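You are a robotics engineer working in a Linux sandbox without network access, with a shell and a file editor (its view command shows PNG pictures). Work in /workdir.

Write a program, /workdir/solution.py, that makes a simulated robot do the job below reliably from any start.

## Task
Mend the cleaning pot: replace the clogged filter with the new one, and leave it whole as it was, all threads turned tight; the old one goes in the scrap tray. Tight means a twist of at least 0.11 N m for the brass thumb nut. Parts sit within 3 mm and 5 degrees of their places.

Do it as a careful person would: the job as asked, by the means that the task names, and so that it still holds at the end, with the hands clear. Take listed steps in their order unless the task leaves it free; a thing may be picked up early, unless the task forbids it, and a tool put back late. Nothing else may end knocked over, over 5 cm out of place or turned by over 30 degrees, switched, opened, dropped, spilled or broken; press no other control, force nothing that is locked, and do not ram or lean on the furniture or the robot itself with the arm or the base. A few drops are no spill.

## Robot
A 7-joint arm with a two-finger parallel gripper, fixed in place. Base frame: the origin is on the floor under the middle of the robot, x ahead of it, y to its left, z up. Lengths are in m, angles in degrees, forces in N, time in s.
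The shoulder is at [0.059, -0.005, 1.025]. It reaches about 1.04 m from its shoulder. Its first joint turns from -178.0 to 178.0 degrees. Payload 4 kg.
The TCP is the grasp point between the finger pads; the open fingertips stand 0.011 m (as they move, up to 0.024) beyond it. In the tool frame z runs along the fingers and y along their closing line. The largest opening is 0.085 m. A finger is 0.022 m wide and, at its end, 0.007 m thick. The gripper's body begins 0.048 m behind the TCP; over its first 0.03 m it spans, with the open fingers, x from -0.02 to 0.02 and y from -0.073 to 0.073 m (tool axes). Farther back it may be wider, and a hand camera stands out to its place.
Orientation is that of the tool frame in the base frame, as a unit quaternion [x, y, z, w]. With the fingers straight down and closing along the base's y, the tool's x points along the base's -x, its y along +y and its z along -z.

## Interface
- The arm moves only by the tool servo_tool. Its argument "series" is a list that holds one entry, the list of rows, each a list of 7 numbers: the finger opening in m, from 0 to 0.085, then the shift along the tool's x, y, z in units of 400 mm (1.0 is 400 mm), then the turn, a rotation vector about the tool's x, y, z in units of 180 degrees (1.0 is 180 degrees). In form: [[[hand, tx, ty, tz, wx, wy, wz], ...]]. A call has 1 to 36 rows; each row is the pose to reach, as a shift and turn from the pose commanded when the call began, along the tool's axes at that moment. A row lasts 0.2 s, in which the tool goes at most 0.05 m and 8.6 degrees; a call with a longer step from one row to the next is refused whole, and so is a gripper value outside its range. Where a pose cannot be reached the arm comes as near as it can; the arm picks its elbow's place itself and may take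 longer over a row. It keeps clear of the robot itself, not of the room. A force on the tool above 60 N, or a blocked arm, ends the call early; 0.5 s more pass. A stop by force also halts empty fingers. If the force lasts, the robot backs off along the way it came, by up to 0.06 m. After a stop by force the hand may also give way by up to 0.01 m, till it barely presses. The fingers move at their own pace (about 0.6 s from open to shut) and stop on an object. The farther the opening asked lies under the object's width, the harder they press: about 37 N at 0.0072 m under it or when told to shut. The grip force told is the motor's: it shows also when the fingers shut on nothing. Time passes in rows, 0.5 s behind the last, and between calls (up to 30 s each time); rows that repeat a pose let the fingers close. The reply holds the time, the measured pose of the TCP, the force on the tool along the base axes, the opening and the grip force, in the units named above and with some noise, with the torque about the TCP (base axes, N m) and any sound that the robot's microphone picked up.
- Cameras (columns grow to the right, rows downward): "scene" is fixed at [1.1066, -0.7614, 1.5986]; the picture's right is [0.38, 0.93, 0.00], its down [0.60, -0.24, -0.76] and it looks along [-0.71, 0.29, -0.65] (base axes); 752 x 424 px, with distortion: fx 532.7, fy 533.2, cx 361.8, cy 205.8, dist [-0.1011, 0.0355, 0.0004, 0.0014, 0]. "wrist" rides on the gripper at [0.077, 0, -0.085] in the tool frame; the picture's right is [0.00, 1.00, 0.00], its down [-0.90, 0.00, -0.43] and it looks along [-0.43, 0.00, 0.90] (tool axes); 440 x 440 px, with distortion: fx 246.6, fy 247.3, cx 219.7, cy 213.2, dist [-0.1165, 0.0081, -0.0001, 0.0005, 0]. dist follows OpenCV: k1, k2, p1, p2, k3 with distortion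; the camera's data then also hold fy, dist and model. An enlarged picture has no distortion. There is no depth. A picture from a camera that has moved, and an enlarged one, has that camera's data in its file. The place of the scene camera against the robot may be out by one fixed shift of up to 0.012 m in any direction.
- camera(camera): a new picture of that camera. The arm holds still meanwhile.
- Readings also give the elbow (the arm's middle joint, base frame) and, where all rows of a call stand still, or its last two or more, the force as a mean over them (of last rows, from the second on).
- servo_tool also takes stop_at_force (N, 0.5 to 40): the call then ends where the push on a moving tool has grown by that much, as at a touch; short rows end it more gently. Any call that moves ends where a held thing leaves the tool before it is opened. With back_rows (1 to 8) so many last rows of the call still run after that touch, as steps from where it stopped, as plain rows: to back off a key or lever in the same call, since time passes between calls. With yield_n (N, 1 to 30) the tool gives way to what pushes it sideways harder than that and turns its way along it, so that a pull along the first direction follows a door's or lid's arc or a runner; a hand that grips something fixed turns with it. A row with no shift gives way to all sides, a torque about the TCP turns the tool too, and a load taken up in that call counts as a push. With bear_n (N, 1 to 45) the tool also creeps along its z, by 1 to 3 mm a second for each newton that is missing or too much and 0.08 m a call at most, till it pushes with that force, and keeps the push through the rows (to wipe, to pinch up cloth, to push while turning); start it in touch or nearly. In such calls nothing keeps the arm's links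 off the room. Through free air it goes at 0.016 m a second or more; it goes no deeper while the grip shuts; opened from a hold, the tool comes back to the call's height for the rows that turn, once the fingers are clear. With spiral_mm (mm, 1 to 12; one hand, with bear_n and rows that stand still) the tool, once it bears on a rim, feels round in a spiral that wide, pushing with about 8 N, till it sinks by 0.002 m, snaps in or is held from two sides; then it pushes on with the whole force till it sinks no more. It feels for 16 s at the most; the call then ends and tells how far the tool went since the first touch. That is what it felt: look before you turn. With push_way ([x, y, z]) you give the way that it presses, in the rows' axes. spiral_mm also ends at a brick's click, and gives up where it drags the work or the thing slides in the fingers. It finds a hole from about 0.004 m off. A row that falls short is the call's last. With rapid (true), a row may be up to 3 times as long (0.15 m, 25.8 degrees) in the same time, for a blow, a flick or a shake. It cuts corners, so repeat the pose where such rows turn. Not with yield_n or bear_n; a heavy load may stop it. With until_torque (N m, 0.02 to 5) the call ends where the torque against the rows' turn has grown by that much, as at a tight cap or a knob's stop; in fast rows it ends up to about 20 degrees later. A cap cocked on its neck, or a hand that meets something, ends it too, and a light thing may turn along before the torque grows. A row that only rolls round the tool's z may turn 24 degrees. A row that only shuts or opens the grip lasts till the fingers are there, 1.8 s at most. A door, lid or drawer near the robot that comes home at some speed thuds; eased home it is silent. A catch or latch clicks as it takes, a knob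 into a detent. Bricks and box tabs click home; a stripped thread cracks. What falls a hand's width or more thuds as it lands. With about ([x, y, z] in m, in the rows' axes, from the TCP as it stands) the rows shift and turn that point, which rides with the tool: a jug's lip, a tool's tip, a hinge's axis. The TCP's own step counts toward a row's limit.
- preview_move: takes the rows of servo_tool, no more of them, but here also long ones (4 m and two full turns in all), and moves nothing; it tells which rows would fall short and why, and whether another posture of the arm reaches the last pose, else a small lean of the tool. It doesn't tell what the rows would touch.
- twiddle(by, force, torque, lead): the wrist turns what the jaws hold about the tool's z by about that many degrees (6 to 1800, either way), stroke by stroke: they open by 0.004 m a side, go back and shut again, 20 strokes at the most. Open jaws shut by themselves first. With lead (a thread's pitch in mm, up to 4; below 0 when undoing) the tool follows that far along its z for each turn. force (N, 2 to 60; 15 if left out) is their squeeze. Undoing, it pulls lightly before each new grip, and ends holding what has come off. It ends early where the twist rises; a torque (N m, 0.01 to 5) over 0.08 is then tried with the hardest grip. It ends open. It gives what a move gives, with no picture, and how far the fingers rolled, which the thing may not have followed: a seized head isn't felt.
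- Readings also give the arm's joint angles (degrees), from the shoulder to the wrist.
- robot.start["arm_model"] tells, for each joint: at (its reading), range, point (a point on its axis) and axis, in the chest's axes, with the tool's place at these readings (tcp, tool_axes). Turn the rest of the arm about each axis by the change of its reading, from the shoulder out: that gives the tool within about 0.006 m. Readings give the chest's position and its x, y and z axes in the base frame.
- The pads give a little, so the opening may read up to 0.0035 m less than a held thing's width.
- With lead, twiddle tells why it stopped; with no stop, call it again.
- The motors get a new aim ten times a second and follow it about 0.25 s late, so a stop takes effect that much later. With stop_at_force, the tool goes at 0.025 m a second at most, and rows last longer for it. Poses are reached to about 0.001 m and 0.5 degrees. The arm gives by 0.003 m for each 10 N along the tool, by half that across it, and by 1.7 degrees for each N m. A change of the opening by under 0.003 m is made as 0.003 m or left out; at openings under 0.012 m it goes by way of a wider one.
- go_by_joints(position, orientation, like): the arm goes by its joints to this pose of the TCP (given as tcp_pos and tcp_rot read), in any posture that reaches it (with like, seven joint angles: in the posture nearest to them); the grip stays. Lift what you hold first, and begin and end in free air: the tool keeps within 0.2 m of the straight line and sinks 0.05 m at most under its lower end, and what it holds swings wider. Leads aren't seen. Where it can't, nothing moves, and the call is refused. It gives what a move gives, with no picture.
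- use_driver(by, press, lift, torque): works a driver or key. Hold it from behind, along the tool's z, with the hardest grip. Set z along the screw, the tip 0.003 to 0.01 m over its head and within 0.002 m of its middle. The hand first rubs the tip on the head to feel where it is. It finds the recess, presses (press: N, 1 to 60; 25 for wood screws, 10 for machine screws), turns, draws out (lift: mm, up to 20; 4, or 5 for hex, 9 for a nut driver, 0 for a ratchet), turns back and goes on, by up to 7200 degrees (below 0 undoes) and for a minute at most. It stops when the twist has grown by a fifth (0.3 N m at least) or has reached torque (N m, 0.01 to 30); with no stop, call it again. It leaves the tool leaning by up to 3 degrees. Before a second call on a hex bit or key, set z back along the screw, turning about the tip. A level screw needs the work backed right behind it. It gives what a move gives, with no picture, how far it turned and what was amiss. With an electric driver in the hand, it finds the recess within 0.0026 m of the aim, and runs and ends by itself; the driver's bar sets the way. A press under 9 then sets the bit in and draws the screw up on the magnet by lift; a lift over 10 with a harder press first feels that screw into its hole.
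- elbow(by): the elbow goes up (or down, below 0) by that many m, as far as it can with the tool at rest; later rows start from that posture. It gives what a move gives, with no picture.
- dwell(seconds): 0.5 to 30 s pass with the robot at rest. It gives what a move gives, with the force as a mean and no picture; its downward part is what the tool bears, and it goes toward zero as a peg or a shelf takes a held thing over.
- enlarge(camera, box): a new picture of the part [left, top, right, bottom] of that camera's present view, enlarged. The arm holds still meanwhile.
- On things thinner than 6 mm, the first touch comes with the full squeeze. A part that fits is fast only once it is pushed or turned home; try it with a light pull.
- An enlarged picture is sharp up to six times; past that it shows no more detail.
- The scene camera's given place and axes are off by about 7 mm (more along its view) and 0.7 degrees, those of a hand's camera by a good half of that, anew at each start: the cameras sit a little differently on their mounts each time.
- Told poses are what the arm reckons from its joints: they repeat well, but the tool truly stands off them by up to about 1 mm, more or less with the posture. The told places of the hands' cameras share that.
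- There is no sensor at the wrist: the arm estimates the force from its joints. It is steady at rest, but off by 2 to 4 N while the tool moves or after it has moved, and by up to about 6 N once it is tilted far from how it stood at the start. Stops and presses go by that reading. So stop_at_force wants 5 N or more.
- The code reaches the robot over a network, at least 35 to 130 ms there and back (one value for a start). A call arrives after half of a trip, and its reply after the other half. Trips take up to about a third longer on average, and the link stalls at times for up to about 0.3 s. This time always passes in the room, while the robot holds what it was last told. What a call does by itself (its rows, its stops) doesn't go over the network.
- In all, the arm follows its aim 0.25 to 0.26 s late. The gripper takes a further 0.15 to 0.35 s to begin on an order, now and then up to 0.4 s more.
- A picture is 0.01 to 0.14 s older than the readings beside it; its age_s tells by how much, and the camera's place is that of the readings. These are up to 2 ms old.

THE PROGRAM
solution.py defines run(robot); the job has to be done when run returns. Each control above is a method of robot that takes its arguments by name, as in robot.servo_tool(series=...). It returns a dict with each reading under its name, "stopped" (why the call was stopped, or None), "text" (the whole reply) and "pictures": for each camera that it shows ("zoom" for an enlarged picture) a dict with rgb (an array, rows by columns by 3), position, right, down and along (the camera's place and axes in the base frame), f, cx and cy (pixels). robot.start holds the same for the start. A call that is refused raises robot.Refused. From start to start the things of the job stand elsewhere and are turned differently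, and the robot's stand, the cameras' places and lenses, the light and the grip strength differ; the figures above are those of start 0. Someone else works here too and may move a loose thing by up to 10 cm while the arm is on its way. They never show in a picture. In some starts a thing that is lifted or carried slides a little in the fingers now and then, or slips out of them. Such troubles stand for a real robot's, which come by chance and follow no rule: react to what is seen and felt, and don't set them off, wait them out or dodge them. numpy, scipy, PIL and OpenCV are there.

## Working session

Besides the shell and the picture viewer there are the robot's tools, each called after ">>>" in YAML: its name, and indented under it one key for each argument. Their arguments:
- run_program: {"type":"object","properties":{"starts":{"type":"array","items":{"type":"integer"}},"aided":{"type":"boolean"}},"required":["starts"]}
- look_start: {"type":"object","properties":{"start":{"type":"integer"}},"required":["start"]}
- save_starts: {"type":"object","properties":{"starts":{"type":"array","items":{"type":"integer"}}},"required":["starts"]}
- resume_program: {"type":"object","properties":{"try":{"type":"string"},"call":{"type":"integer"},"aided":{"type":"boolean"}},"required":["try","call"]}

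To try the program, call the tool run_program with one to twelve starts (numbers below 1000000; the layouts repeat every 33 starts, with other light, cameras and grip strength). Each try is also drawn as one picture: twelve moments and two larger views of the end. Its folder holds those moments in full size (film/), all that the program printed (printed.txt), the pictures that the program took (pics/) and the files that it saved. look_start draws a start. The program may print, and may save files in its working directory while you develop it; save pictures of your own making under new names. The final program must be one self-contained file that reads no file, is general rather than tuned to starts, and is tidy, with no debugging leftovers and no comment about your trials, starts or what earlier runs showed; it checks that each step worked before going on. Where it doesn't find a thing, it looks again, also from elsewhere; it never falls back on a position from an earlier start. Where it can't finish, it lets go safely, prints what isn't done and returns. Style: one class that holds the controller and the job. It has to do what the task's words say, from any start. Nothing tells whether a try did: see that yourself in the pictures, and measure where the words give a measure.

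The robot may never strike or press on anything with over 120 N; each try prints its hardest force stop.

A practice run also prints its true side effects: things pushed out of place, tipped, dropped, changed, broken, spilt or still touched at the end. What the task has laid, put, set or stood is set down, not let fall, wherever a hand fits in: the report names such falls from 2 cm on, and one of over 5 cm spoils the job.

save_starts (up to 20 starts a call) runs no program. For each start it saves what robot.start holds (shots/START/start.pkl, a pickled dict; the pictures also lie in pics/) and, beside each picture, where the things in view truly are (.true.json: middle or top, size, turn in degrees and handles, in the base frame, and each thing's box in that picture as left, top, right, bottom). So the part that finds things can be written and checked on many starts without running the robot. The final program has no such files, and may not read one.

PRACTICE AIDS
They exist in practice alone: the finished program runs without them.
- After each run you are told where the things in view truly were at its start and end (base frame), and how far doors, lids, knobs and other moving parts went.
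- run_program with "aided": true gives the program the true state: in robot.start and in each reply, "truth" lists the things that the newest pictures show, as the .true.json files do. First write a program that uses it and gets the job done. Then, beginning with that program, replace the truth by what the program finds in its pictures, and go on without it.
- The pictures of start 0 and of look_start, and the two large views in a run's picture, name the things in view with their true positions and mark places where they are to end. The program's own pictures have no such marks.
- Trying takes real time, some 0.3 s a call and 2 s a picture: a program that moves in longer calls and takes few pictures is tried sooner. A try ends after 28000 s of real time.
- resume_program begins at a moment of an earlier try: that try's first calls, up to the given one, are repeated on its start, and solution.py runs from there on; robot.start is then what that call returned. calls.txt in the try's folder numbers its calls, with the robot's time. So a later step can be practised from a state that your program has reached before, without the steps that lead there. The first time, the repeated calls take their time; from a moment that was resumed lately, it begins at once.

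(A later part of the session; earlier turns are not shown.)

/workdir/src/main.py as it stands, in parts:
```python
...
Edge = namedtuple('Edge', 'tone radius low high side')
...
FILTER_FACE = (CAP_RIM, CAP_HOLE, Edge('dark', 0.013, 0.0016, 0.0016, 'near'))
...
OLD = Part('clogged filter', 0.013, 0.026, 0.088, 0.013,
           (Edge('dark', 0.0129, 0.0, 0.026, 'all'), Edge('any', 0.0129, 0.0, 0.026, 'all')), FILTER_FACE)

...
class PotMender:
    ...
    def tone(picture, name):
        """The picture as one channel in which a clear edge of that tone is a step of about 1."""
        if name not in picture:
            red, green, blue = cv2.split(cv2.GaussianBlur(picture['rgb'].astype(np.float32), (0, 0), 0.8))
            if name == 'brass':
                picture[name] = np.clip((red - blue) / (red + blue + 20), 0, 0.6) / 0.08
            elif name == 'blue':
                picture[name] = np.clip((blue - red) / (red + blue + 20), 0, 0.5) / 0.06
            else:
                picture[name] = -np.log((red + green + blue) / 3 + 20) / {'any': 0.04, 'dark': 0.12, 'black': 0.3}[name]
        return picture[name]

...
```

```bash
cd /workdir && sed -n '/476.2 X drop/,$p' runs/025_start11/log.txt | head -24 | cut -c1-220; echo; sed -n '/431.1 X drop/,$p' runs/025_start5/log.txt | cut -c1-230; cat dev/v1.py dev/show.py
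```

```text
 476.2 X drop guard from pot 0.010 tilt 0 ('TRUE', [0.86, 0.283, 0.023], -52.0, 144) pot [ 0.25 -0.6   0.74]
 476.2 STEP recover real 732
 478.2   fit 60 confirm<search<find_pot<on_stud d [ 0.32 -0.67  0.46] q 0.93
 479.3   fit 61 track_pot<on_stud<find<take d [-0.18  0.22  0.  ] q 0.30
 481.2   fit 62 confirm<search<find_pot<on_stud d [-0.   -0.39  0.23] q 0.30
Setback (recover): the pot is nowhere to be seen
 499.6   fit 74 confirm<search<find_pot<on_stud d [0.17 0.02 0.09] q 0.30
Setback (recover): the pot is nowhere to be seen
 517.6   fit 86 confirm<search<find_pot<on_stud d [-0.12  0.01  0.3 ] q 0.30
Setback (recover): the pot is nowhere to be seen
 535.9   fit 98 confirm<search<find_pot<on_stud d [-0.3  -0.09 -0.03] q 0.31
Setback (recover): the pot is nowhere to be seen
 553.9   fit 110 confirm<search<find_pot<on_stud d [-0.01 -0.07  0.24] q 0.30
Setback (recover): the pot is nowhere to be seen
 572.3   fit 122 confirm<search<find_pot<on_stud d [-0.06 -0.17  0.43] q 0.30
Setback (recover): the pot is nowhere to be seen
 590.8   fit 134 confirm<search<find_pot<on_stud d [-0.09 -0.18  0.07] q 0.31
Setback (recover): the pot is nowhere to be seen
 609.0   fit 146 confirm<search<find_pot<on_stud d [-0.12 -0.19  0.41] q 0.30
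Setback (recover): the pot is nowhere to be seen
 624.3 X result False 155s  None

 431.1 X drop clogged filter from pot 0.103 tilt 0 ('TRUE', [0.039, -0.617, 0.757], -176.0, 90) pot [ 0.15 -0.65  0.74]
 431.1 STEP recover real 690
 433.9   recognise 50 clogged filter [   7.6 -676.5  739.8] None ('TRUE', [0.039, -0.617, 0.757], -176.0, 90)
 433.9   recognise 52 clogged filter [-148.4 -828.5  739.8] None ('TRUE', [0.039, -0.617, 0.757], -176.0, 90)
 433.9   recognise 53 clogged filter [-174.4 -860.5  739.8] None ('TRUE', [0.039, -0.617, 0.757], -176.0, 90)
 433.9   recognise 54 clogged filter [-224.4 -818.5  739.8] None ('TRUE', [0.039, -0.617, 0.757], -176.0, 90)
 444.3   recognise 56 clogged filter [-296.4 -816.5  739.8] None ('TRUE', [0.039, -0.617, 0.757], -176.0, 90)
 447.0   recognise 57 clogged filter [  77.6 -664.5  739.8] None ('TRUE', [0.039, -0.617, 0.757], -176.0, 90)
 449.5   recognise 58 clogged filter [-412.4 -368.5  739.8] None ('TRUE', [0.039, -0.617, 0.757], -176.0, 90)
 449.5   recognise 60 clogged filter [-262.4 -890.5  739.8] None ('TRUE', [0.039, -0.617, 0.757], -176.0, 90)
 449.5   recognise 61 clogged filter [ 207.6 -284.5  739.8] None ('TRUE', [0.039, -0.617, 0.757], -176.0, 90)
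 449.5   recognise 62 clogged filter [-288.4 -922.5  739.8] None ('TRUE', [0.039, -0.617, 0.757], -176.0, 90)
 462.0   recognise 64 clogged filter [-190.4 -296.5  739.8] None ('TRUE', [0.039, -0.617, 0.757], -176.0, 90)
 465.2   recognise 65 clogged filter [-256.4 -294.5  739.8] None ('TRUE', [0.039, -0.617, 0.757], -176.0, 90)
 468.4   recognise 66 clogged filter [-388.4 -834.5  739.8] None ('TRUE', [0.039, -0.617, 0.757], -176.0, 90)
 468.4   recognise 68 clogged filter [ 207.6 -284.5  739.8] None ('TRUE', [0.039, -0.617, 0.757], -176.0, 90)
 468.4   recognise 69 clogged filter [  -0.4 -284.5  739.8] None ('TRUE', [0.039, -0.617, 0.757], -176.0, 90)
 468.4   recognise 70 clogged filter [ -40.4 -284.5  739.8] None ('TRUE', [0.039, -0.617, 0.757], -176.0, 90)
 482.9   recognise 72 clogged filter [ 295.6 -298.5  739.8] None ('TRUE', [0.039, -0.617, 0.757], -176.0, 90)
 485.6   recognise 73 clogged filter [  79.6 -664.5  739.8] None ('TRUE', [0.039, -0.617, 0.757], -176.0, 90)
 488.3   recognise 74 clogged filter [ 327.6 -294.5  739.8] None ('TRUE', [0.039, -0.617, 0.757], -176.0, 90)
 488.3   recognise 76 clogged filter [ -86.4 -936.5  739.8] (array([ -92.72, -959.26,  752.7 ]), array([-0.72,  0.7 ,  0.  ]), 'q 0.53') ('TRUE', [0.039, -0.617, 0.757], -176.0, 90)
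 488.3   recognise 77 clogged filter [-114.4 -968.5  739.8] None ('TRUE', [0.039, -0.617, 0.757], -176.0, 90)
 488.3   recognise 78 clogged filter [ 207.6 -284.5  739.8] None ('TRUE', [0.039, -0.617, 0.757], -176.0, 90)
 500.3   recognise 79 clogged filter [-102.04 -950.19  739.8 ] None ('TRUE', [0.039, -0.617, 0.757], -176.0, 90)
 505.8   recognise 81 clogged filter [-176.4 -296.5  739.8] None ('TRUE', [0.039, -0.617, 0.757], -176.0, 90)
 509.0   recognise 82 clogged filter [-288.4 -682.5  739.8] None ('TRUE', [0.039, -0.617, 0.757], -176.0, 90)
 511.6   recognise 83 clogged filter [ 355.6 -294.5  739.8] None ('TRUE', [0.039, -0.617, 0.757], -176.0, 90)
 511.6   recognise 85 clogged filter [-246.4 -686.5  739.8] None ('TRUE', [0.039, -0.617, 0.757], -176.0, 90)
 511.6   recognise 86 clogged filter [ 207.6 -284.5  739.8] None ('TRUE', [0.039, -0.617, 0.757], -176.0, 90)
 511.6   recognise 87 clogged filter [-278.4 -706.5  739.8] None ('TRUE', [0.039, -0.617, 0.757], -176.0, 90)
 523.4   recognise 89 clogged filter [-380.4 -526.5  739.8] None ('TRUE', [0.039, -0.617, 0.757], -176.0, 90)
 526.0   recognise 90 clogged filter [  75.6 -670.5  739.8] None ('TRUE', [0.039, -0.617, 0.757], -176.0, 90)
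 529.3   recognise 91 clogged filter [-370.4 -558.5  739.8] None ('TRUE', [0.039, -0.617, 0.757], -176.0, 90)
 529.3   recognise 93 clogged filter [ 205.6 -284.5  739.8] None ('TRUE', [0.039, -0.617, 0.757], -176.0, 90)
 529.3   recognise 94 clogged filter [  97.6 -606.5  739.8] None ('TRUE', [0.039, -0.617, 0.757], -176.0, 90)
 529.3   recognise 95 clogged filter [  -0.4 -284.5  739.8] None ('TRUE', [0.039, -0.617, 0.757], -176.0, 90)
 543.0   recognise 97 clogged filter [   4.98 -632.81  743.8 ] (array([  37.88, -628.41,  756.7 ]), array([-0.08,  1.  ,  0.  ]), 'q 0.76') ('TRUE', [0.039, -0.617, 0.757], -176.0, 90)
 543.0   plan [  27.25 -614.92  779.41] turn 8 lean [-4.02 29.73] room 6.7
 554.1   settle grasp<take [-0.15 -0.52  0.01] 3.3s
 555.7   held clogged filter [14.91  3.01 24.78] [-1.    0.01  0.01] 0.0232 j567 [-3.5, 71.2, 19.5]
 557.3 X result True 135s ('TRUE', [0.042, -0.616, 0.912], -174.0, 90) (array([ 0.04, -0.63,  0.91]), array([-0.08,  1.  , -0.  ]))
 560.5   stop drop<job<run<<module> [-0.0599, -0.6767, 0.934] [0.9, 0.6, 0.6]  ['heard: thud']
 564.1 X drop clogged filter from pot 0.135 tilt 0 ('TRUE', [-0.007, -0.62, 0.757], 19.0, 90) pot [ 0.15 -0.65  0.74]
 564.1 STEP recover real 908
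 566.2   recognise 98 clogged filter [ -59.9 -676.7  739.8] None ('TRUE', [-0.007, -0.62, 0.757], 19.0, 90)
 566.2   recognise 100 clogged filter [-237.9 -834.7  739.8] None ('TRUE', [-0.007, -0.62, 0.757], 19.0, 90)
 566.2   recognise 101 clogged filter [-267.9 -866.7  739.8] None ('TRUE', [-0.007, -0.62, 0.757], 19.0, 90)
 566.2   recognise 102 clogged filter [-309.9 -814.7  739.8] None ('TRUE', [-0.007, -0.62, 0.757], 19.0, 90)
 577.2   recognise 104 clogged filter [-373.9 -788.7  739.8] None ('TRUE', [-0.007, -0.62, 0.757], 19.0, 90)
 580.0   recognise 105 clogged filter [-419.9 -432.7  739.8] None ('TRUE', [-0.007, -0.62, 0.757], 19.0, 90)
 582.3   recognise 106 clogged filter [  76.1 -658.7  739.8] None ('TRUE', [-0.007, -0.62, 0.757], 19.0, 90)
 582.3   recognise 108 clogged filter [-363.9 -896.7  739.8] None ('TRUE', [-0.007, -0.62, 0.757], 19.0, 90)
 582.3   recognise 109 clogged filter [ 206.1 -284.7  739.8] None ('TRUE', [-0.007, -0.62, 0.757], 19.0, 90)
 582.3   recognise 110 clogged filter [   0.1 -284.7  739.8] None ('TRUE', [-0.007, -0.62, 0.757], 19.0, 90)
 594.6   recognise 112 clogged filter [-229.9 -294.7  739.8] None ('TRUE', [-0.007, -0.62, 0.757], 19.0, 90)
 597.6   recognise 113 clogged filter [-293.9 -294.7  739.8] None ('TRUE', [-0.007, -0.62, 0.757], 19.0, 90)
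 600.6   recognise 114 clogged filter [-483.9 -806.7  739.8] None ('TRUE', [-0.007, -0.62, 0.757], 19.0, 90)
 600.6   recognise 116 clogged filter [ 208.1 -284.7  739.8] None ('TRUE', [-0.007, -0.62, 0.757], 19.0, 90)
 600.6   recognise 117 clogged filter [  -1.9 -284.7  739.8] None ('TRUE', [-0.007, -0.62, 0.757], 19.0, 90)
 600.6   recognise 118 clogged filter [ -49.9 -284.7  739.8] None ('TRUE', [-0.007, -0.62, 0.757], 19.0, 90)
 614.1   recognise 120 clogged filter [  76.1 -662.7  739.8] None ('TRUE', [-0.007, -0.62, 0.757], 19.0, 90)
 616.6   recognise 121 clogged filter [ 348.1 -298.7  739.8] None ('TRUE', [-0.007, -0.62, 0.757], 19.0, 90)
 619.0   recognise 122 clogged filter [ 380.1 -294.7  739.8] None ('TRUE', [-0.007, -0.62, 0.757], 19.0, 90)
 619.0   recognise 124 clogged filter [-187.9 -954.7  739.8] (array([-208.34, -969.94,  748.52]), array([0.61, 0.49, 0.62]), 'q 0.58') ('TRUE', [-0.007, -0.62, 0.757], 19.0, 90)
 619.0   recognise 125 clogged filter [-219.9 -980.7  739.8] (array([-208.56, -970.2 ,  748.32]), array([0.61, 0.5 , 0.62]), 'q 0.58') ('TRUE', [-0.007, -0.62, 0.757], 19.0, 90)
 619.0   recognise 126 clogged filter [ 206.1 -284.7  739.8] None ('TRUE', [-0.007, -0.62, 0.757], 19.0, 90)
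 630.1   recognise 127 clogged filter [-200.42 -963.5   739.8 ] None ('TRUE', [-0.007, -0.62, 0.757], 19.0, 90)
 633.3   recognise 128 clogged filter [-200.63 -963.73  739.8 ] None ('TRUE', [-0.007, -0.62, 0.757], 19.0, 90)
 639.1   recognise 130 clogged filter [-355.9 -656.7  739.8] None ('TRUE', [-0.007, -0.62, 0.757], 19.0, 90)
 641.5   recognise 131 clogged filter [-187.9 -296.7  739.8] None ('TRUE', [-0.007, -0.62, 0.757], 19.0, 90)
 644.5   recognise 132 clogged filter [ -51.9 -296.7  739.8] None ('TRUE', [-0.007, -0.62, 0.757], 19.0, 90)
 644.5   recognise 134 clogged filter [-327.9 -696.7  739.8] None ('TRUE', [-0.007, -0.62, 0.757], 19.0, 90)
 644.5   recognise 135 clogged filter [ 206.1 -284.7  739.8] None ('TRUE', [-0.007, -0.62, 0.757], 19.0, 90)
 644.5   recognise 136 clogged filter [-383.9 -770.7  739.8] None ('TRUE', [-0.007, -0.62, 0.757], 19.0, 90)
 656.2   recognise 138 clogged filter [-427.9 -506.7  739.8] None ('TRUE', [-0.007, -0.62, 0.757], 19.0, 90)
 658.7   recognise 139 clogged filter [-419.9 -538.7  739.8] None ('TRUE', [-0.007, -0.62, 0.757], 19.0, 90)
 661.4   recognise 140 clogged filter [-435.9 -676.7  739.8] None ('TRUE', [-0.007, -0.62, 0.757], 19.0, 90)
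 661.4   recognise 142 clogged filter [ 208.1 -284.7  739.8] None ('TRUE', [-0.007, -0.62, 0.757], 19.0, 90)
 661.4   recognise 143 clogged filter [   0.1 -284.7  739.8] None ('TRUE', [-0.007, -0.62, 0.757], 19.0, 90)
 661.4   recognise 144 clogged filter [ -47.9 -284.7  739.8] None ('TRUE', [-0.007, -0.62, 0.757], 19.0, 90)
 675.0   recognise 146 clogged filter [   6.98 -634.81  743.8 ] None ('TRUE', [-0.007, -0.62, 0.757], 19.0, 90)
 679.5   fit 147 confirm<search<find_pot<ledges d [ 0.11 -0.18  0.13] q 0.93
 681.6   recognise 148 clogged filter [ 148.77 -648.    825.4 ] None ('TRUE', [-0.007, -0.62, 0.757], 19.0, 90)
Setback (recover): the clogged filter is nowhere to be seen
 686.5   recognise 149 clogged filter [ -59.9 -676.7  739.8] None ('TRUE', [-0.007, -0.62, 0.757], 19.0, 90)
 686.5   recognise 151 clogged filter [-235.9 -832.7  739.8] None ('TRUE', [-0.007, -0.62, 0.757], 19.0, 90)
 686.5   recognise 152 clogged filter [-265.9 -864.7  739.8] (array([-261.26, -833.22,  752.7 ]), array([ 0.66, -0.75,  0.  ]), 'q 0.53') ('TRUE', [-0.007, -0.62, 0.757], 19.0, 90)
 686.5   recognise 153 clogged filter [-305.9 -812.7  739.8] None ('TRUE', [-0.007, -0.62, 0.757], 19.0, 90)
 697.5   recognise 154 clogged filter [-252.71 -843.01  739.8 ] None ('TRUE', [-0.007, -0.62, 0.757], 19.0, 90)
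 702.9   recognise 156 clogged filter [-371.9 -788.7  739.8] None ('TRUE', [-0.007, -0.62, 0.757], 19.0, 90)
 705.2   recognise 157 clogged filter [-341.9 -300.7  739.8] None ('TRUE', [-0.007, -0.62, 0.757], 19.0, 90)
 707.8   recognise 158 clogged filter [ -59.9 -298.7  739.8] None ('TRUE', [-0.007, -0.62, 0.757], 19.0, 90)
 707.8   recognise 160 clogged filter [-361.9 -896.7  739.8] None ('TRUE', [-0.007, -0.62, 0.757], 19.0, 90)
 707.8   recognise 161 clogged filter [ 208.1 -284.7  739.8] None ('TRUE', [-0.007, -0.62, 0.757], 19.0, 90)
 707.8   recognise 162 clogged filter [   0.1 -284.7  739.8] None ('TRUE', [-0.007, -0.62, 0.757], 19.0, 90)
 719.5   recognise 164 clogged filter [-229.9 -294.7  739.8] None ('TRUE', [-0.007, -0.62, 0.757], 19.0, 90)
 722.5   recognise 165 clogged filter [-293.9 -294.7  739.8] None ('TRUE', [-0.007, -0.62, 0.757], 19.0, 90)
 725.4   recognise 166 clogged filter [-483.9 -812.7  739.8] None ('TRUE', [-0.007, -0.62, 0.757], 19.0, 90)
 725.4   recognise 168 clogged filter [ 206.1 -284.7  739.8] None ('TRUE', [-0.007, -0.62, 0.757], 19.0, 90)
 725.4   recognise 169 clogged filter [   0.1 -284.7  739.8] None ('TRUE', [-0.007, -0.62, 0.757], 19.0, 90)
 725.4   recognise 170 clogged filter [ -49.9 -284.7  739.8] None ('TRUE', [-0.007, -0.62, 0.757], 19.0, 90)
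 738.8   recognise 172 clogged filter [ 352.1 -296.7  739.8] None ('TRUE', [-0.007, -0.62, 0.757], 19.0, 90)
 741.3   recognise 173 clogged filter [  78.1 -662.7  739.8] None ('TRUE', [-0.007, -0.62, 0.757], 19.0, 90)
 743.8   recognise 174 clogged filter [ 384.1 -294.7  739.8] None ('TRUE', [-0.007, -0.62, 0.757], 19.0, 90)
 743.8   recognise 176 clogged filter [-187.9 -954.7  739.8] (array([-195.68, -977.11,  752.7 ]), array([-0.66,  0.75,  0.  ]), 'q 0.55') ('TRUE', [-0.007, -0.62, 0.757], 19.0, 90)
 743.8   recognise 177 clogged filter [-219.9 -980.7  739.8] None ('TRUE', [-0.007, -0.62, 0.757], 19.0, 90)
 743.8   recognise 178 clogged filter [ 206.1 -284.7  739.8] None ('TRUE', [-0.007, -0.62, 0.757], 19.0, 90)
 755.9   recognise 179 clogged filter [-204.28 -967.37  739.8 ] None ('TRUE', [-0.007, -0.62, 0.757], 19.0, 90)
 761.7   recognise 181 clogged filter [-353.9 -654.7  739.8] None ('TRUE', [-0.007, -0.62, 0.757], 19.0, 90)
 764.2   recognise 182 clogged filter [-187.9 -296.7  739.8] None ('TRUE', [-0.007, -0.62, 0.757], 19.0, 90)
 767.2   recognise 183 clogged filter [ 438.1 -292.7  739.8] None ('TRUE', [-0.007, -0.62, 0.757], 19.0, 90)
 767.2   recognise 185 clogged filter [-327.9 -694.7  739.8] None ('TRUE', [-0.007, -0.62, 0.757], 19.0, 90)
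 767.2   recognise 186 clogged filter [ 208.1 -284.7  739.8] None ('TRUE', [-0.007, -0.62, 0.757], 19.0, 90)
 767.2   recognise 187 clogged filter [-359.9 -716.7  739.8] None ('TRUE', [-0.007, -0.62, 0.757], 19.0, 90)
 779.3   recognise 189 clogged filter [-423.9 -502.7  739.8] None ('TRUE', [-0.007, -0.62, 0.757], 19.0, 90)
 781.9   recognise 190 clogged filter [-429.9 -558.7  739.8] None ('TRUE', [-0.007, -0.62, 0.757], 19.0, 90)
 784.6   recognise 191 clogged filter [-431.9 -628.7  739.8] None ('TRUE', [-0.007, -0.62, 0.757], 19.0, 90)
 784.6   recognise 193 clogged filter [ 206.1 -284.7  739.8] None ('TRUE', [-0.007, -0.62, 0.757], 19.0, 90)
 784.6   recognise 194 clogged filter [   0.1 -284.7  739.8] None ('TRUE', [-0.007, -0.62, 0.757], 19.0, 90)
 784.6   recognise 195 clogged filter [ -47.9 -284.7  739.8] None ('TRUE', [-0.007, -0.62, 0.757], 19.0, 90)
 797.8   recognise 197 clogged filter [   6.98 -634.81  743.8 ] (array([  -5.27, -623.2 ,  756.7 ]), array([-0.95, -0.3 ,  0.  ]), 'q 0.56') ('TRUE', [-0.007, -0.62, 0.757], 19.0, 90)
 797.8   plan [  -9.85 -624.65  773.15] turn -66 lean [ 12.21 -27.4 ] room 0.7
 812.3   settle grasp<take [ 0.15  0.65 -2.05] 5.8s
 813.8   held clogged filter [-14.17  -4.38  13.7 ] [ 0.87 -0.01  0.5 ] 0.0259 j567 [25.9, 46.3, -97.8]
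Setback (recover): the arm stopped short: out of reach
 816.2 X result True 259s ('TRUE', [-0.008, -0.617, 0.916], 17.0, 91) (array([-0.01, -0.62,  0.92]), array([-0.95, -0.31, -0.01]))
from lib import *
ims=[];names=[]
for spec in sys.argv[3:]:
    run,ids=spec.split(':'); L=load(run)
    for j in map(int,ids.split(',')):
        if j<len(L): ims.append(L[j]['pic']['rgb']); names.append(run[-2:]+' #%d '%j+L[j]['tag'][:30])
sheet(ims,int(sys.argv[1]),int(sys.argv[2]),names=names)
from lib import *
cols, size, sel = int(sys.argv[1]), int(sys.argv[2]), sys.argv[3]; ims = []; names = []
for run in sys.argv[4:]:
    for j, e in enumerate(load(run.rstrip('/').split('/')[-1])):
        ok = sel == 'all' or any((s[0].isdigit() and int(s.split('-')[0]) <= j <= int(s.split('-')[-1])) or (not s[0].isdigit() and s in e['tag']) for s in sel.split(','))
        if ok:
            im = e['pic']['rgb'].copy()
            for a, b in e.get('fits', []): dots(im, a, (255, 0, 0)); dots(im, b, (0, 255, 0))
            ims.append(im); names.append(run.split('start')[-1] + ' #%d ' % j + e['tag'][:40])
sheet(ims, cols, size, names=names)
```

```bash
cd /workdir/dev && python show.py 3 420 97,146,197,98,145,50 ../runs/025_start5; ls -la ../pics/s.png pics/s.png 2>/dev/null; tail -5 ../runs/025_start5/log.txt | cut -c1-300; grep "stop" ../runs/025_start5/log.txt | tail -3 | cut -c1-400
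```

```text
-rw-r--r-- 1 agent agent 1027604 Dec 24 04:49 ../pics/s.png
 797.8   plan [  -9.85 -624.65  773.15] turn -66 lean [ 12.21 -27.4 ] room 0.7
 812.3   settle grasp<take [ 0.15  0.65 -2.05] 5.8s
 813.8   held clogged filter [-14.17  -4.38  13.7 ] [ 0.87 -0.01  0.5 ] 0.0259 j567 [25.9, 46.3, -97.8]
Setback (recover): the arm stopped short: out of reach
 816.2 X result True 259s ('TRUE', [-0.008, -0.617, 0.916], 17.0, 91) (array([-0.01, -0.62,  0.92]), array([-0.95, -0.31, -0.01]))
 427.4   stop drop<job<run<<module> [0.0076, -0.6765, 0.9342] [1.7, 0.6, 3.6]  ['heard: thud']
 560.5   stop drop<job<run<<module> [-0.0599, -0.6767, 0.934] [0.9, 0.6, 0.6]  ['heard: thud']
Setback (recover): the arm stopped short: out of reach
```

View /workdir/pics/s.png

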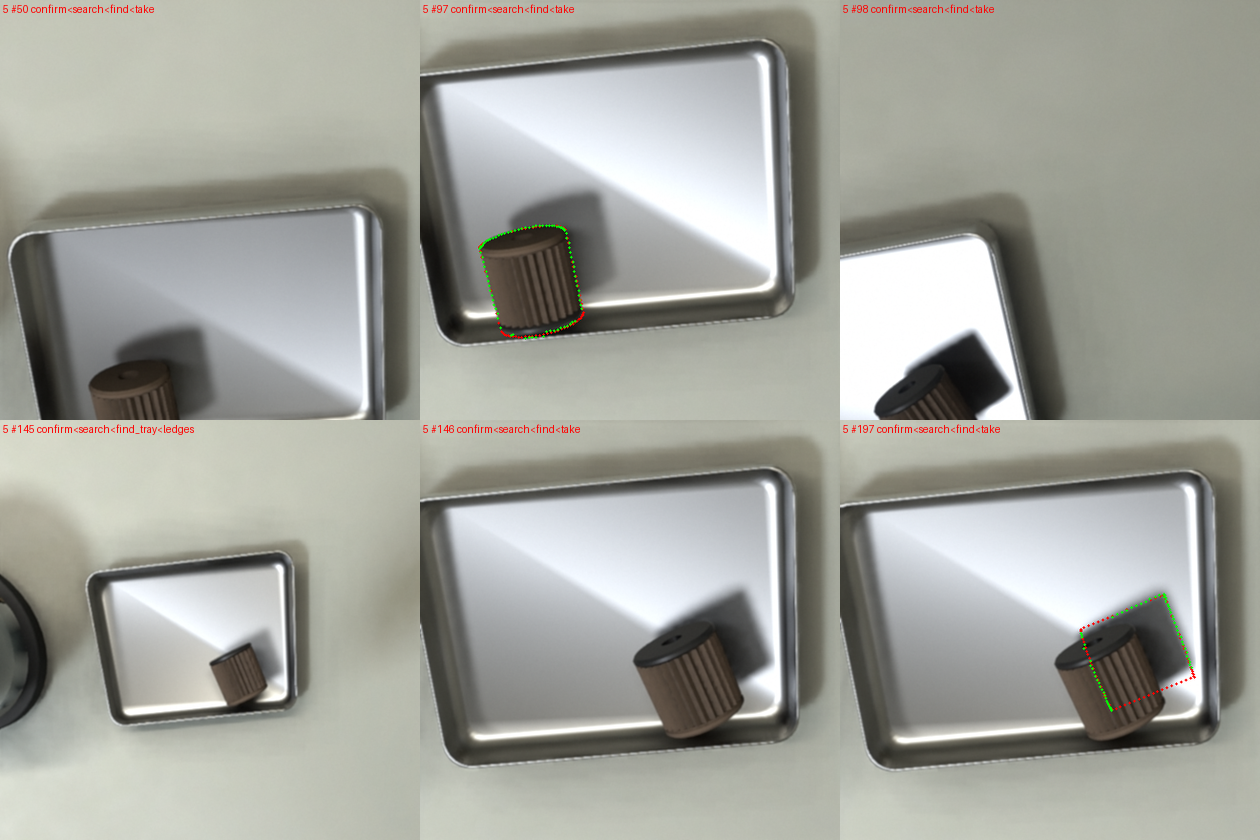

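```bash
cd /workdir/dev && cat ds.py ev.py lib.py | cut -c1-260
```

```text
from lib import *
import os
D=[]
for f in sorted(glob.glob('/workdir/runs/*/log.pkl')):
    run=f.split('/')[-2]
    if int(run[:3])<14: continue
    try: L=load(run)
    except Exception as ex: print(run,ex); continue
    start=int(run.split('start')[1])
    for j,e in enumerate(L):
        if 'rec' in e and 'mount' in e:
            name,spot,reach=e['rec']
            T=[t for t in e['T'].values() if t['name'].endswith(name) and 'centre' in t]
            D.append(dict(run=run,j=j,pic=e['pic'],name=name,spot=spot,reach=reach,T=T[0] if T else None,mount=e['mount'],table=e['table'],pot=e['pot'],tray=e.get('tray'),r=e.get('r'),all=e['T']))
pickle.dump(D,open('/workdir/dev/ds.pkl','wb'))
from collections import Counter
def kind(d):
    if d['T'] is None or np.abs(np.array(d['T']['centre'][:2])-d['spot'][:2]).max()>d['reach']+0.012: return 'absent'
    return d['T']['tilt']
print(len(D)); 
for k,v in sorted(Counter((d['name'],d['pic']['camera'],str(kind(d))) for d in D).items()): print(k,v)
from lib import *
from multiprocessing import Pool
D=pickle.load(open('/workdir/dev/ds.pkl','rb'))
P={p.name:p for p in (NUT,GUARD,NEW,OLD)}
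def present(d): return d['T'] is not None and np.abs(np.array(d['T']['centre'][:2])-d['spot'][:2]).max()<d['reach']+0.012
def one(i):
    d=D[i]; v=mk(int(d['run'].split('start')[1])%33); v.mount=d['mount']; v.table=d['table']; v.pot=d['pot']; part=P[d['name']]
    if d['tray']: v.tray,v.tray_turn=d['tray']
    if d['r']: v.state=d['r']
    t=time.time(); s=v.recognise(dict(d['pic']),part,d['spot'],0.02 if d['reach']<0.025 else 0.038); t=time.time()-t
    im=draw(v,s,part.outline) if s else d['pic']['rgb']
    if s is None: return i,('MISS' if present(d) else 'ok'),'',im,t
    col=' warm 0 light 0'
    if not present(d): return i,'FALSE','q%.2f e%.0f'%(s.quality,s.evidence)+col,im,t
    T=d['T']; c=s.base+s.axis*part.height/2; err=np.linalg.norm(c-T['centre'])*1000; tilt=np.degrees(np.arccos(np.clip(s.axis[2],-1,1)))
    dh=(np.degrees(np.arctan2(s.axis[1],s.axis[0]))-T['yaw']-90+90)%180-90 if T['tilt']==90 else 0
    scene=d['pic']['camera']=='scene'
    ok=err<(22 if scene else 3.5) and (scene or abs(tilt-T['tilt'])<12 and abs(dh)<8)
    return i,'ok' if ok else 'WRONG','q%.2f e%.0f err%.1f tilt%.0f/%d dh%.0f'%(s.quality,s.evidence,err,tilt,T['tilt'],dh)+col,im,t
if __name__=='__main__':
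    sel=eval("lambda i,d:"+sys.argv[1]); I=[i for i,d in enumerate(D) if sel(i,d)]
    with Pool(2) as p: R=p.map(one,I)
    bad=[r for r in R if r[1]!='ok']; print(len(R),'bad',len(bad),'time %.1f'%np.mean([r[4] for r in R]))
    for r in (R if len(sys.argv)>2 else bad): d=D[r[0]]; print(r[0],d['run'],d['j'],d['name'],d['pic']['camera'],r[1],r[2],d['T'] and d['T']['tilt'])
    S=(R if len(sys.argv)>2 else bad)[:48]
    if S: sheet([r[3] for r in S],8 if len(S)>24 else 6,240 if len(S)>24 else 320,names=['%d %s %s'%(r[0],D[r[0]]['name'][:5],r[1]) for r in S])
import pickle, time, sys, json, glob, types
from PIL import Image, ImageDraw
exec(open('/workdir/src/main.py').read())
np.set_printoptions(suppress=True, precision=2, linewidth=200)
def mk(i):
    s = pickle.load(open(f'/workdir/shots/{i}/start.pkl', 'rb'))
    return PotMender(types.SimpleNamespace(start=s, Refused=KeyError))
def truth(i): return {t['name']: np.array(t.get('centre', t.get('top'))) for t in json.load(open(f'/workdir/shots/{i}/pics/000_scene.true.json'))['things']}
def load(run):
    L = pickle.load(open(f'/workdir/runs/{run}/log.pkl', 'rb'))
    for e in L:
        e['pic'].setdefault('camera', 'scene' if e['pic']['rgb'].shape[1] == 752 else 'wrist')
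        e['T'] = {t['name']: t for t in e['truth'] or []}
    return L
def dots(im, P, c):
    for u in P: cv2.circle(im, tuple(np.round(u).astype(int).tolist()), 1, c, -1)
def draw(v, s, shape, im=None):
    im = s.picture['rgb'].copy() if im is None else im
    dots(im, v.project(s.picture, s.base + v.contour(s.picture, shape, s.base, s.axis)[1]), (255, 0, 0)); dots(im, s.pixels, (0, 255, 0))
    return im
def sheet(ims, cols, size=440, out='/workdir/pics/s.png', names=None):
    W = Image.new('RGB', (cols * size, (len(ims) + cols - 1) // cols * size))
    for j, a in enumerate(ims):
        im = Image.fromarray(a); k = size / max(im.size); im = im.resize((int(im.size[0] * k), int(im.size[1] * k)), Image.LANCZOS)
        if names: ImageDraw.Draw(im).text((3, 3), names[j], fill='red')
        W.paste(im, (j % cols * size, j // cols * size))
    W.save(out)
```

```bash
cd /workdir/dev && sed -i 's/if int(run\[:3\])<14: continue/if int(run[:3])<14 or run[:3] in ("022","023","024"): continue/' ds.py && python ds.py && time timeout 560 python ev.py "d['name']=='clogged filter' and (d['pic']['camera']=='wrist' and d['reach']>0.03 or present(d))"
```

```text
1503
('clogged filter', 'scene', '0') 3
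('clogged filter', 'scene', '90') 11
('clogged filter', 'scene', 'absent') 82
('clogged filter', 'wrist', '0') 13
('clogged filter', 'wrist', '180') 2
('clogged filter', 'wrist', '90') 33
('clogged filter', 'wrist', 'absent') 68
('guard', 'scene', '0') 5
('guard', 'scene', '180') 10
('guard', 'scene', '90') 11
('guard', 'scene', 'absent') 116
('guard', 'wrist', '0') 36
('guard', 'wrist', '172') 1
('guard', 'wrist', '180') 11
('guard', 'wrist', '26') 4
('guard', 'wrist', '90') 42
('guard', 'wrist', 'absent') 107
('new filter', 'scene', '0') 41
('new filter', 'scene', '180') 1
('new filter', 'scene', '90') 14
('new filter', 'scene', 'absent') 283
('new filter', 'wrist', '0') 103
('new filter', 'wrist', '180') 2
('new filter', 'wrist', '90') 72
('new filter', 'wrist', 'absent') 195
('thumb nut', 'scene', '0') 2
('thumb nut', 'scene', '180') 5
('thumb nut', 'scene', '90') 4
('thumb nut', 'scene', 'absent') 5
('thumb nut', 'wrist', '0') 27
('thumb nut', 'wrist', '180') 23
('thumb nut', 'wrist', '90') 22
('thumb nut', 'wrist', 'absent') 149
85 bad 9 time 1.7
513 021_start12 42 clogged filter wrist WRONG q1.00 e117 err1.7 tilt0/180 dh0 warm 0 light 0 180
514 021_start12 44 clogged filter wrist WRONG q0.77 e68 err1.6 tilt0/180 dh0 warm 0 light 0 180
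939 021_start27 34 clogged filter wrist MISS  90
946 021_start27 43 clogged filter scene WRONG q0.72 e58 err23.1 tilt51/90 dh-27 warm 0 light 0 90
952 021_start27 50 clogged filter wrist FALSE q0.57 e26 warm 0 light 0 90
1342 025_start5 40 clogged filter wrist WRONG q0.57 e26 err14.3 tilt90/90 dh-89 warm 0 light 0 90
1346 025_start5 45 clogged filter scene WRONG q0.98 e113 err23.5 tilt90/90 dh-1 warm 0 light 0 90
1423 025_start5 146 clogged filter wrist MISS  90
1461 025_start5 197 clogged filter wrist WRONG q0.56 e23 err12.8 tilt90/90 dh89 warm 0 light 0 90
real	1m16.233s
user	2m12.959s
sys	0m10.593s
```

```bash
cd /workdir && python - <<'E'
s=open('src/main.py').read()
s=s.replace("""           (Edge('dark', 0.0129, 0.0, 0.026, 'all'), Edge('any', 0.0129, 0.0, 0.026, 'all')), FILTER_FACE)""",
"""           (Edge('dark', 0.0129, 0.0, 0.026, 'all'), Edge('brown', 0.0129, 0.002, 0.026, 'all')), FILTER_FACE)""")
s=s.replace("""            if name == 'brass':
                picture[name] = np.clip((red - blue) / (red + blue + 20), 0, 0.6) / 0.08
""","""            if name in ('brass', 'brown'):
                picture[name] = np.clip((red - blue) / (red + blue + 20), 0, 0.6) / {'brass': 0.08, 'brown': 0.025}[name]
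""")
open('src/main.py','w').write(s)
E
cd dev; time timeout 560 python ev.py "d['name']=='clogged filter' and (d['pic']['camera']=='wrist' and d['reach']>0.03 or present(d))" all | cut -c1-110
```

```text
85 bad 7 time 1.5
8 015_start2 40 clogged filter wrist ok q0.90 e95 err0.5 tilt0/0 dh0 warm 0 light 0 0
16 015_start28 35 clogged filter wrist WRONG q0.88 e90 err1.0 tilt180/0 dh0 warm 0 light 0 0
29 015_start3 35 clogged filter wrist ok q0.91 e96 err0.6 tilt0/0 dh0 warm 0 light 0 0
37 015_start7 39 clogged filter wrist ok q0.87 e88 err0.6 tilt0/0 dh0 warm 0 light 0 0
61 018_start0 40 clogged filter wrist ok q0.86 e85 err2.3 tilt0/0 dh0 warm 0 light 0 0
69 018_start18 41 clogged filter wrist ok q0.91 e96 err1.1 tilt0/0 dh0 warm 0 light 0 0
85 018_start3 46 clogged filter wrist ok q0.93 e101 err0.8 tilt0/0 dh0 warm 0 light 0 0
98 018_start7 41 clogged filter wrist ok q0.90 e95 err0.8 tilt0/0 dh0 warm 0 light 0 0
507 021_start12 34 clogged filter wrist ok  0
508 021_start12 36 clogged filter scene ok q0.93 e92 err15.6 tilt90/0 dh0 warm 0 light 0 0
511 021_start12 39 clogged filter wrist ok q0.96 e107 err1.4 tilt0/0 dh0 warm 0 light 0 0
512 021_start12 41 clogged filter wrist ok q0.86 e73 err1.3 tilt90/90 dh-0 warm 0 light 0 90
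513 021_start12 42 clogged filter wrist WRONG q0.76 e64 err1.6 tilt0/180 dh0 warm 0 light 0 180
514 021_start12 44 clogged filter wrist ok q0.63 e38 err1.5 tilt180/180 dh0 warm 0 light 0 180
515 021_start12 46 clogged filter wrist ok q0.89 e80 err1.8 tilt90/90 dh-0 warm 0 light 0 90
516 021_start12 47 clogged filter wrist ok q0.84 e81 err1.2 tilt90/90 dh-1 warm 0 light 0 90
517 021_start12 48 clogged filter wrist ok q0.77 e66 err1.1 tilt90/90 dh-0 warm 0 light 0 90
518 021_start12 49 clogged filter wrist ok q0.81 e64 err1.1 tilt90/90 dh-1 warm 0 light 0 90
519 021_start12 50 clogged filter wrist ok q0.86 e74 err1.6 tilt90/90 dh0 warm 0 light 0 90
939 021_start27 34 clogged filter wrist MISS  90
940 021_start27 36 clogged filter scene MISS  90
943 021_start27 39 clogged filter wrist ok q0.89 e80 err1.7 tilt90/90 dh-0 warm 0 light 0 90
944 021_start27 40 clogged filter wrist ok q0.89 e92 err1.7 tilt90/90 dh-0 warm 0 light 0 90
945 021_start27 41 clogged filter wrist ok  90
946 021_start27 43 clogged filter scene WRONG q0.55 e21 err22.8 tilt90/90 dh-11 warm 0 light 0 90
949 021_start27 46 clogged filter wrist ok q0.77 e68 err1.3 tilt90/90 dh0 warm 0 light 0 90
950 021_start27 47 clogged filter wrist ok q1.00 e79 err2.1 tilt0/0 dh0 warm 0 light 0 0
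951 021_start27 49 clogged filter wrist ok q0.90 e81 err1.8 tilt90/90 dh-0 warm 0 light 0 90
952 021_start27 50 clogged filter wrist FALSE q0.76 e65 warm 0 light 0 90
953 021_start27 51 clogged filter wrist ok q0.83 e80 err1.4 tilt90/90 dh1 warm 0 light 0 90
954 021_start27 54 clogged filter wrist ok  90
955 021_start27 56 clogged filter scene ok q0.70 e54 err21.2 tilt90/90 dh-1 warm 0 light 0 90
958 021_start27 59 clogged filter wrist ok q0.84 e82 err1.1 tilt90/90 dh0 warm 0 light 0 90
959 021_start27 60 clogged filter wrist ok  90
960 021_start27 62 clogged filter scene ok q0.63 e32 err16.9 tilt90/90 dh-2 warm 0 light 0 90
963 021_start27 65 clogged filter wrist ok q0.90 e90 err1.0 tilt90/90 dh-0 warm 0 light 0 90
964 021_start27 66 clogged filter wrist ok q0.90 e81 err1.4 tilt90/90 dh0 warm 0 light 0 90
965 021_start27 67 clogged filter wrist ok q0.86 e73 err1.7 tilt90/90 dh0 warm 0 light 0 90
966 021_start27 68 clogged filter wrist ok q0.89 e80 err1.4 tilt90/90 dh-0 warm 0 light 0 90
1039 021_start9 34 clogged filter wrist ok q0.93 e101 err1.6 tilt0/0 dh0 warm 0 light 0 0
1040 021_start9 36 clogged filter wrist ok  90
1041 021_start9 38 clogged filter scene ok q0.73 e55 err18.4 tilt90/90 dh2 warm 0 light 0 90
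1044 021_start9 41 clogged filter wrist ok q0.87 e87 err0.9 tilt90/90 dh-1 warm 0 light 0 90
1045 021_start9 42 clogged filter wrist ok  90
1046 021_start9 44 clogged filter scene ok q0.85 e76 err13.6 tilt90/90 dh1 warm 0 light 0 90
1049 021_start9 47 clogged filter wrist ok q0.77 e58 err0.8 tilt90/90 dh-1 warm 0 light 0 90
1050 021_start9 48 clogged filter wrist ok  90
1051 021_start9 50 clogged filter scene ok q0.79 e71 err10.1 tilt90/90 dh1 warm 0 light 0 90
1054 021_start9 53 clogged filter wrist ok q0.87 e76 err0.6 tilt90/90 dh-0 warm 0 light 0 90
1055 021_start9 54 clogged filter wrist ok  90
1058 021_start9 58 clogged filter scene ok q0.66 e37 err12.6 tilt90/90 dh-0 warm 0 light 0 90
1059 021_start9 59 clogged filter wrist ok q0.88 e87 err0.8 tilt90/90 dh-1 warm 0 light 0 90
1060 021_start9 60 clogged filter wrist ok q0.72 e48 err0.9 tilt90/90 dh-1 warm 0 light 0 90
1061 021_start9 61 clogged filter wrist ok  0
1062 021_start9 63 clogged filter scene ok q0.80 e73 err11.2 tilt0/0 dh0 warm 0 light 0 0
1065 021_start9 66 clogged filter wrist ok q0.93 e101 err0.4 tilt0/0 dh0 warm 0 light 0 0
1066 021_start9 68 clogged filter wrist ok  0
1067 021_start9 70 clogged filter scene ok q0.82 e77 err11.7 tilt0/0 dh0 warm 0 light 0 0
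1070 021_start9 73 clogged filter wrist ok q0.94 e103 err0.5 tilt0/0 dh0 warm 0 light 0 0
1071 021_start9 75 clogged filter wrist ok q0.83 e80 err1.0 tilt90/90 dh-0 warm 0 light 0 90
1072 021_start9 78 clogged filter wrist ok  90
1073 021_start9 80 clogged filter scene ok q0.61 e35 err15.0 tilt90/90 dh-8 warm 0 light 0 90
1076 021_start9 83 clogged filter wrist ok q0.70 e45 err1.3 tilt90/90 dh-0 warm 0 light 0 90
1337 025_start5 34 clogged filter wrist ok  90
1338 025_start5 36 clogged filter scene ok q0.88 e77 err17.2 tilt90/90 dh-0 warm 0 light 0 90
1341 025_start5 39 clogged filter wrist ok q0.76 e65 err2.1 tilt90/90 dh1 warm 0 light 0 90
1342 025_start5 40 clogged filter wrist ok q0.54 e20 err2.9 tilt90/90 dh-1 warm 0 light 0 90
1343 025_start5 41 clogged filter wrist ok q0.71 e46 err2.2 tilt90/90 dh1 warm 0 light 0 90
1344 025_start5 42 clogged filter wrist ok q0.82 e67 err2.7 tilt90/90 dh0 warm 0 light 0 90
1345 025_start5 43 clogged filter wrist ok  90
1346 025_start5 45 clogged filter scene WRONG q0.87 e82 err23.4 tilt90/90 dh-1 warm 0 light 0 90
1349 025_start5 48 clogged filter wrist ok q0.77 e66 err2.4 tilt90/90 dh-0 warm 0 light 0 90
1350 025_start5 49 clogged filter wrist ok q0.70 e54 err2.0 tilt90/90 dh1 warm 0 light 0 90
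1351 025_start5 50 clogged filter wrist ok  90
1373 025_start5 79 clogged filter wrist ok  90
1386 025_start5 97 clogged filter wrist ok q0.73 e59 err2.7 tilt90/90 dh1 warm 0 light 0 90
1387 025_start5 98 clogged filter wrist ok  90
1409 025_start5 127 clogged filter wrist ok  90
1410 025_start5 128 clogged filter wrist ok  90
1423 025_start5 146 clogged filter wrist ok q0.57 e24 err2.8 tilt90/90 dh-0 warm 0 light 0 90
1424 025_start5 148 clogged filter wrist ok  90
1425 025_start5 149 clogged filter wrist ok  90
1429 025_start5 154 clogged filter wrist ok  90
1448 025_start5 179 clogged filter wrist ok  90
1461 025_start5 197 clogged filter wrist ok q0.55 e22 err2.9 tilt90/90 dh-0 warm 0 light 0 90
real	1m9.724s
user	2m0.118s
sys	0m10.386s
```

```bash
cd /workdir/dev && python ev.py "i in (1342,1423,1461,939,952,1343,514,513,16,1386,1076,1060)" all | cut -c1-100
```

```text
12 bad 4 time 1.6
16 015_start28 35 clogged filter wrist WRONG q0.88 e90 err1.0 tilt180/0 dh0 warm 0 light 0 0
513 021_start12 42 clogged filter wrist WRONG q0.76 e64 err1.6 tilt0/180 dh0 warm 0 light 0 180
514 021_start12 44 clogged filter wrist ok q0.63 e38 err1.5 tilt180/180 dh0 warm 0 light 0 180
939 021_start27 34 clogged filter wrist MISS  90
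952 021_start27 50 clogged filter wrist FALSE q0.76 e65 warm 0 light 0 90
1060 021_start9 60 clogged filter wrist ok q0.72 e48 err0.9 tilt90/90 dh-1 warm 0 light 0 90
1076 021_start9 83 clogged filter wrist ok q0.70 e45 err1.3 tilt90/90 dh-0 warm 0 light 0 90
1342 025_start5 40 clogged filter wrist ok q0.54 e20 err2.9 tilt90/90 dh-1 warm 0 light 0 90
1343 025_start5 41 clogged filter wrist ok q0.71 e46 err2.2 tilt90/90 dh1 warm 0 light 0 90
1386 025_start5 97 clogged filter wrist ok q0.73 e59 err2.7 tilt90/90 dh1 warm 0 light 0 90
1423 025_start5 146 clogged filter wrist ok q0.57 e24 err2.8 tilt90/90 dh-0 warm 0 light 0 90
1461 025_start5 197 clogged filter wrist ok q0.55 e22 err2.9 tilt90/90 dh-0 warm 0 light 0 90
```

View /workdir/pics/s.png

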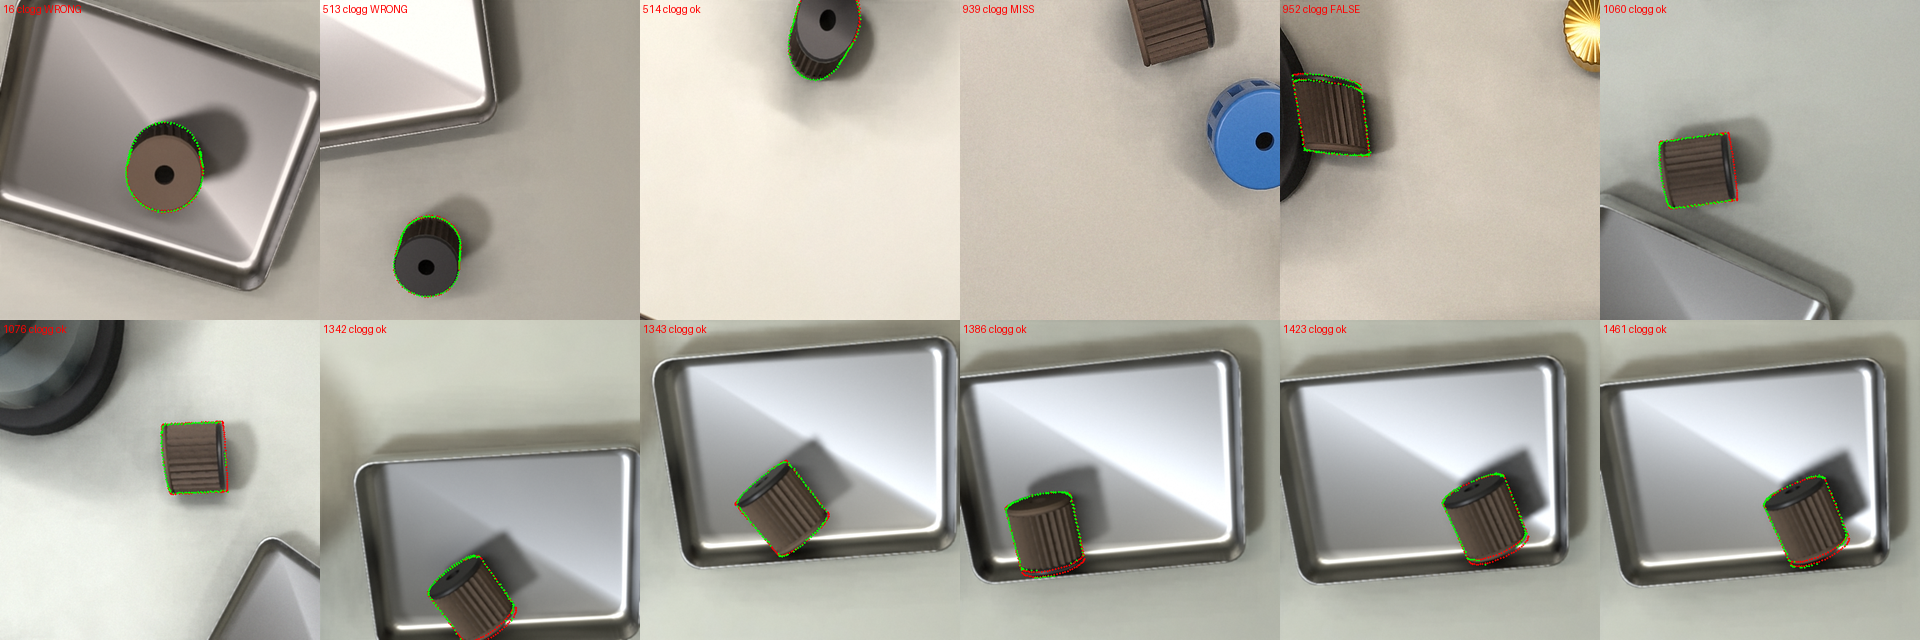

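```bash
cd /workdir && sed -i "s/Edge('brown', 0.0129, 0.002, 0.026, 'all')/Edge('brown', 0.0129, 0.0, 0.026, 'all')/" src/main.py && cd dev && timeout 560 python ev.py "d['name']=='clogged filter' and (d['pic']['camera']=='wrist' and d['reach']>0.03 or present(d))" all | cut -c1-100 | grep -v "ok  " | awk '{print $1,$2,$6,$7,$8,$9,$10,$11}' | column -c 200
```

```text
bash: column: command not found
```

```bash
cd /workdir/dev && timeout 560 python ev.py "d['name']=='clogged filter' and (d['pic']['camera']=='wrist' and d['reach']>0.03 or present(d))" all | cut -c1-100 | grep -v "ok  " | awk '{print $1,$6,$7,$8,$9,$10,$11}' | paste - - -
```

```text
85      	8 wrist ok q0.89 e93 err0.5 tilt0/0	16 wrist ok q0.88 e92 err0.9 tilt0/0
29 wrist ok q0.89 e93 err0.6 tilt0/0	37 wrist WRONG q0.83 e81 err0.6 tilt180/0	61 wrist WRONG q0.82 e79 err2.3 tilt180/0
69 wrist ok q0.87 e89 err1.1 tilt0/0	85 wrist ok q0.92 e99 err0.8 tilt0/0	98 wrist ok q0.86 e87 err0.8 tilt0/0
508 scene ok q0.83 e80 err15.7 tilt90/0	511 wrist ok q0.93 e103 err1.5 tilt0/0	512 wrist ok q0.73 e60 err1.3 tilt90/90
513 wrist WRONG q0.73 e60 err1.9 tilt0/180	514 wrist WRONG q0.63 e38 err1.5 tilt0/180	515 wrist ok q0.75 e64 err1.8 tilt90/90
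516 wrist ok q0.70 e53 err1.3 tilt90/90	517 wrist ok q0.65 e42 err1.1 tilt90/90	518 wrist ok q0.67 e48 err1.1 tilt90/90
519 wrist ok q0.73 e60 err1.6 tilt90/90	939 wrist MISS 90   	940 scene MISS 90   
943 wrist ok q0.75 e64 err1.7 tilt90/90	944 wrist ok q0.74 e61 err1.7 tilt90/90	946 scene ok q0.56 e24 err21.8 tilt90/90
949 wrist ok q0.72 e58 err1.7 tilt90/90	950 wrist ok q1.00 e79 err2.1 tilt0/0	951 wrist ok q0.77 e69 err1.7 tilt90/90
953 wrist ok q0.82 e78 err1.5 tilt90/90	955 scene ok q0.64 e41 err19.5 tilt90/90	958 wrist ok q0.81 e76 err1.0 tilt90/90
960 scene ok q0.52 e16 err16.9 tilt90/90	963 wrist ok q0.78 e68 err1.0 tilt90/90	964 wrist ok q0.77 e68 err1.4 tilt90/90
965 wrist ok q0.73 e59 err1.7 tilt90/90	966 wrist ok q0.76 e66 err1.4 tilt90/90	1039 wrist WRONG q0.87 e89 err1.5 tilt180/0
1041 scene ok q0.66 e45 err18.3 tilt90/90	1044 wrist ok q0.75 e63 err0.9 tilt90/90	1046 scene ok q0.72 e57 err13.6 tilt90/90
1049 wrist ok q0.67 e46 err0.8 tilt90/90	1051 scene ok q0.74 e61 err10.1 tilt90/90	1054 wrist ok q0.73 e60 err0.6 tilt90/90
1058 scene ok q0.61 e34 err12.6 tilt90/90	1059 wrist ok q0.75 e60 err0.8 tilt90/90	1060 wrist ok q0.61 e34 err0.9 tilt90/90
1062 scene ok q0.72 e58 err11.2 tilt180/0	1065 wrist WRONG q0.88 e92 err0.4 tilt180/0	1067 scene ok q0.73 e60 err11.7 tilt180/0
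1070 wrist ok q0.89 e94 err0.4 tilt0/0	1071 wrist ok q0.71 e56 err1.1 tilt90/90	1073 scene ok q0.64 e40 err20.5 tilt48/90
1076 wrist ok q0.59 e31 err1.4 tilt90/90	1338 scene ok q0.75 e64 err17.1 tilt90/90	1341 wrist ok q0.65 e43 err2.2 tilt90/90
1342 wrist MISS 90   	1343 wrist ok q0.64 e41 err2.2 tilt90/90	1344 wrist ok q0.69 e51 err2.7 tilt90/90
1346 scene WRONG q0.78 e70 err23.4 tilt90/90	1349 wrist ok q0.63 e39 err2.5 tilt90/90	1350 wrist ok q0.61 e34 err2.1 tilt90/90
1386 wrist ok q0.74 e61 err2.8 tilt90/90	1423 wrist MISS 90   	1461 wrist MISS 90   
```

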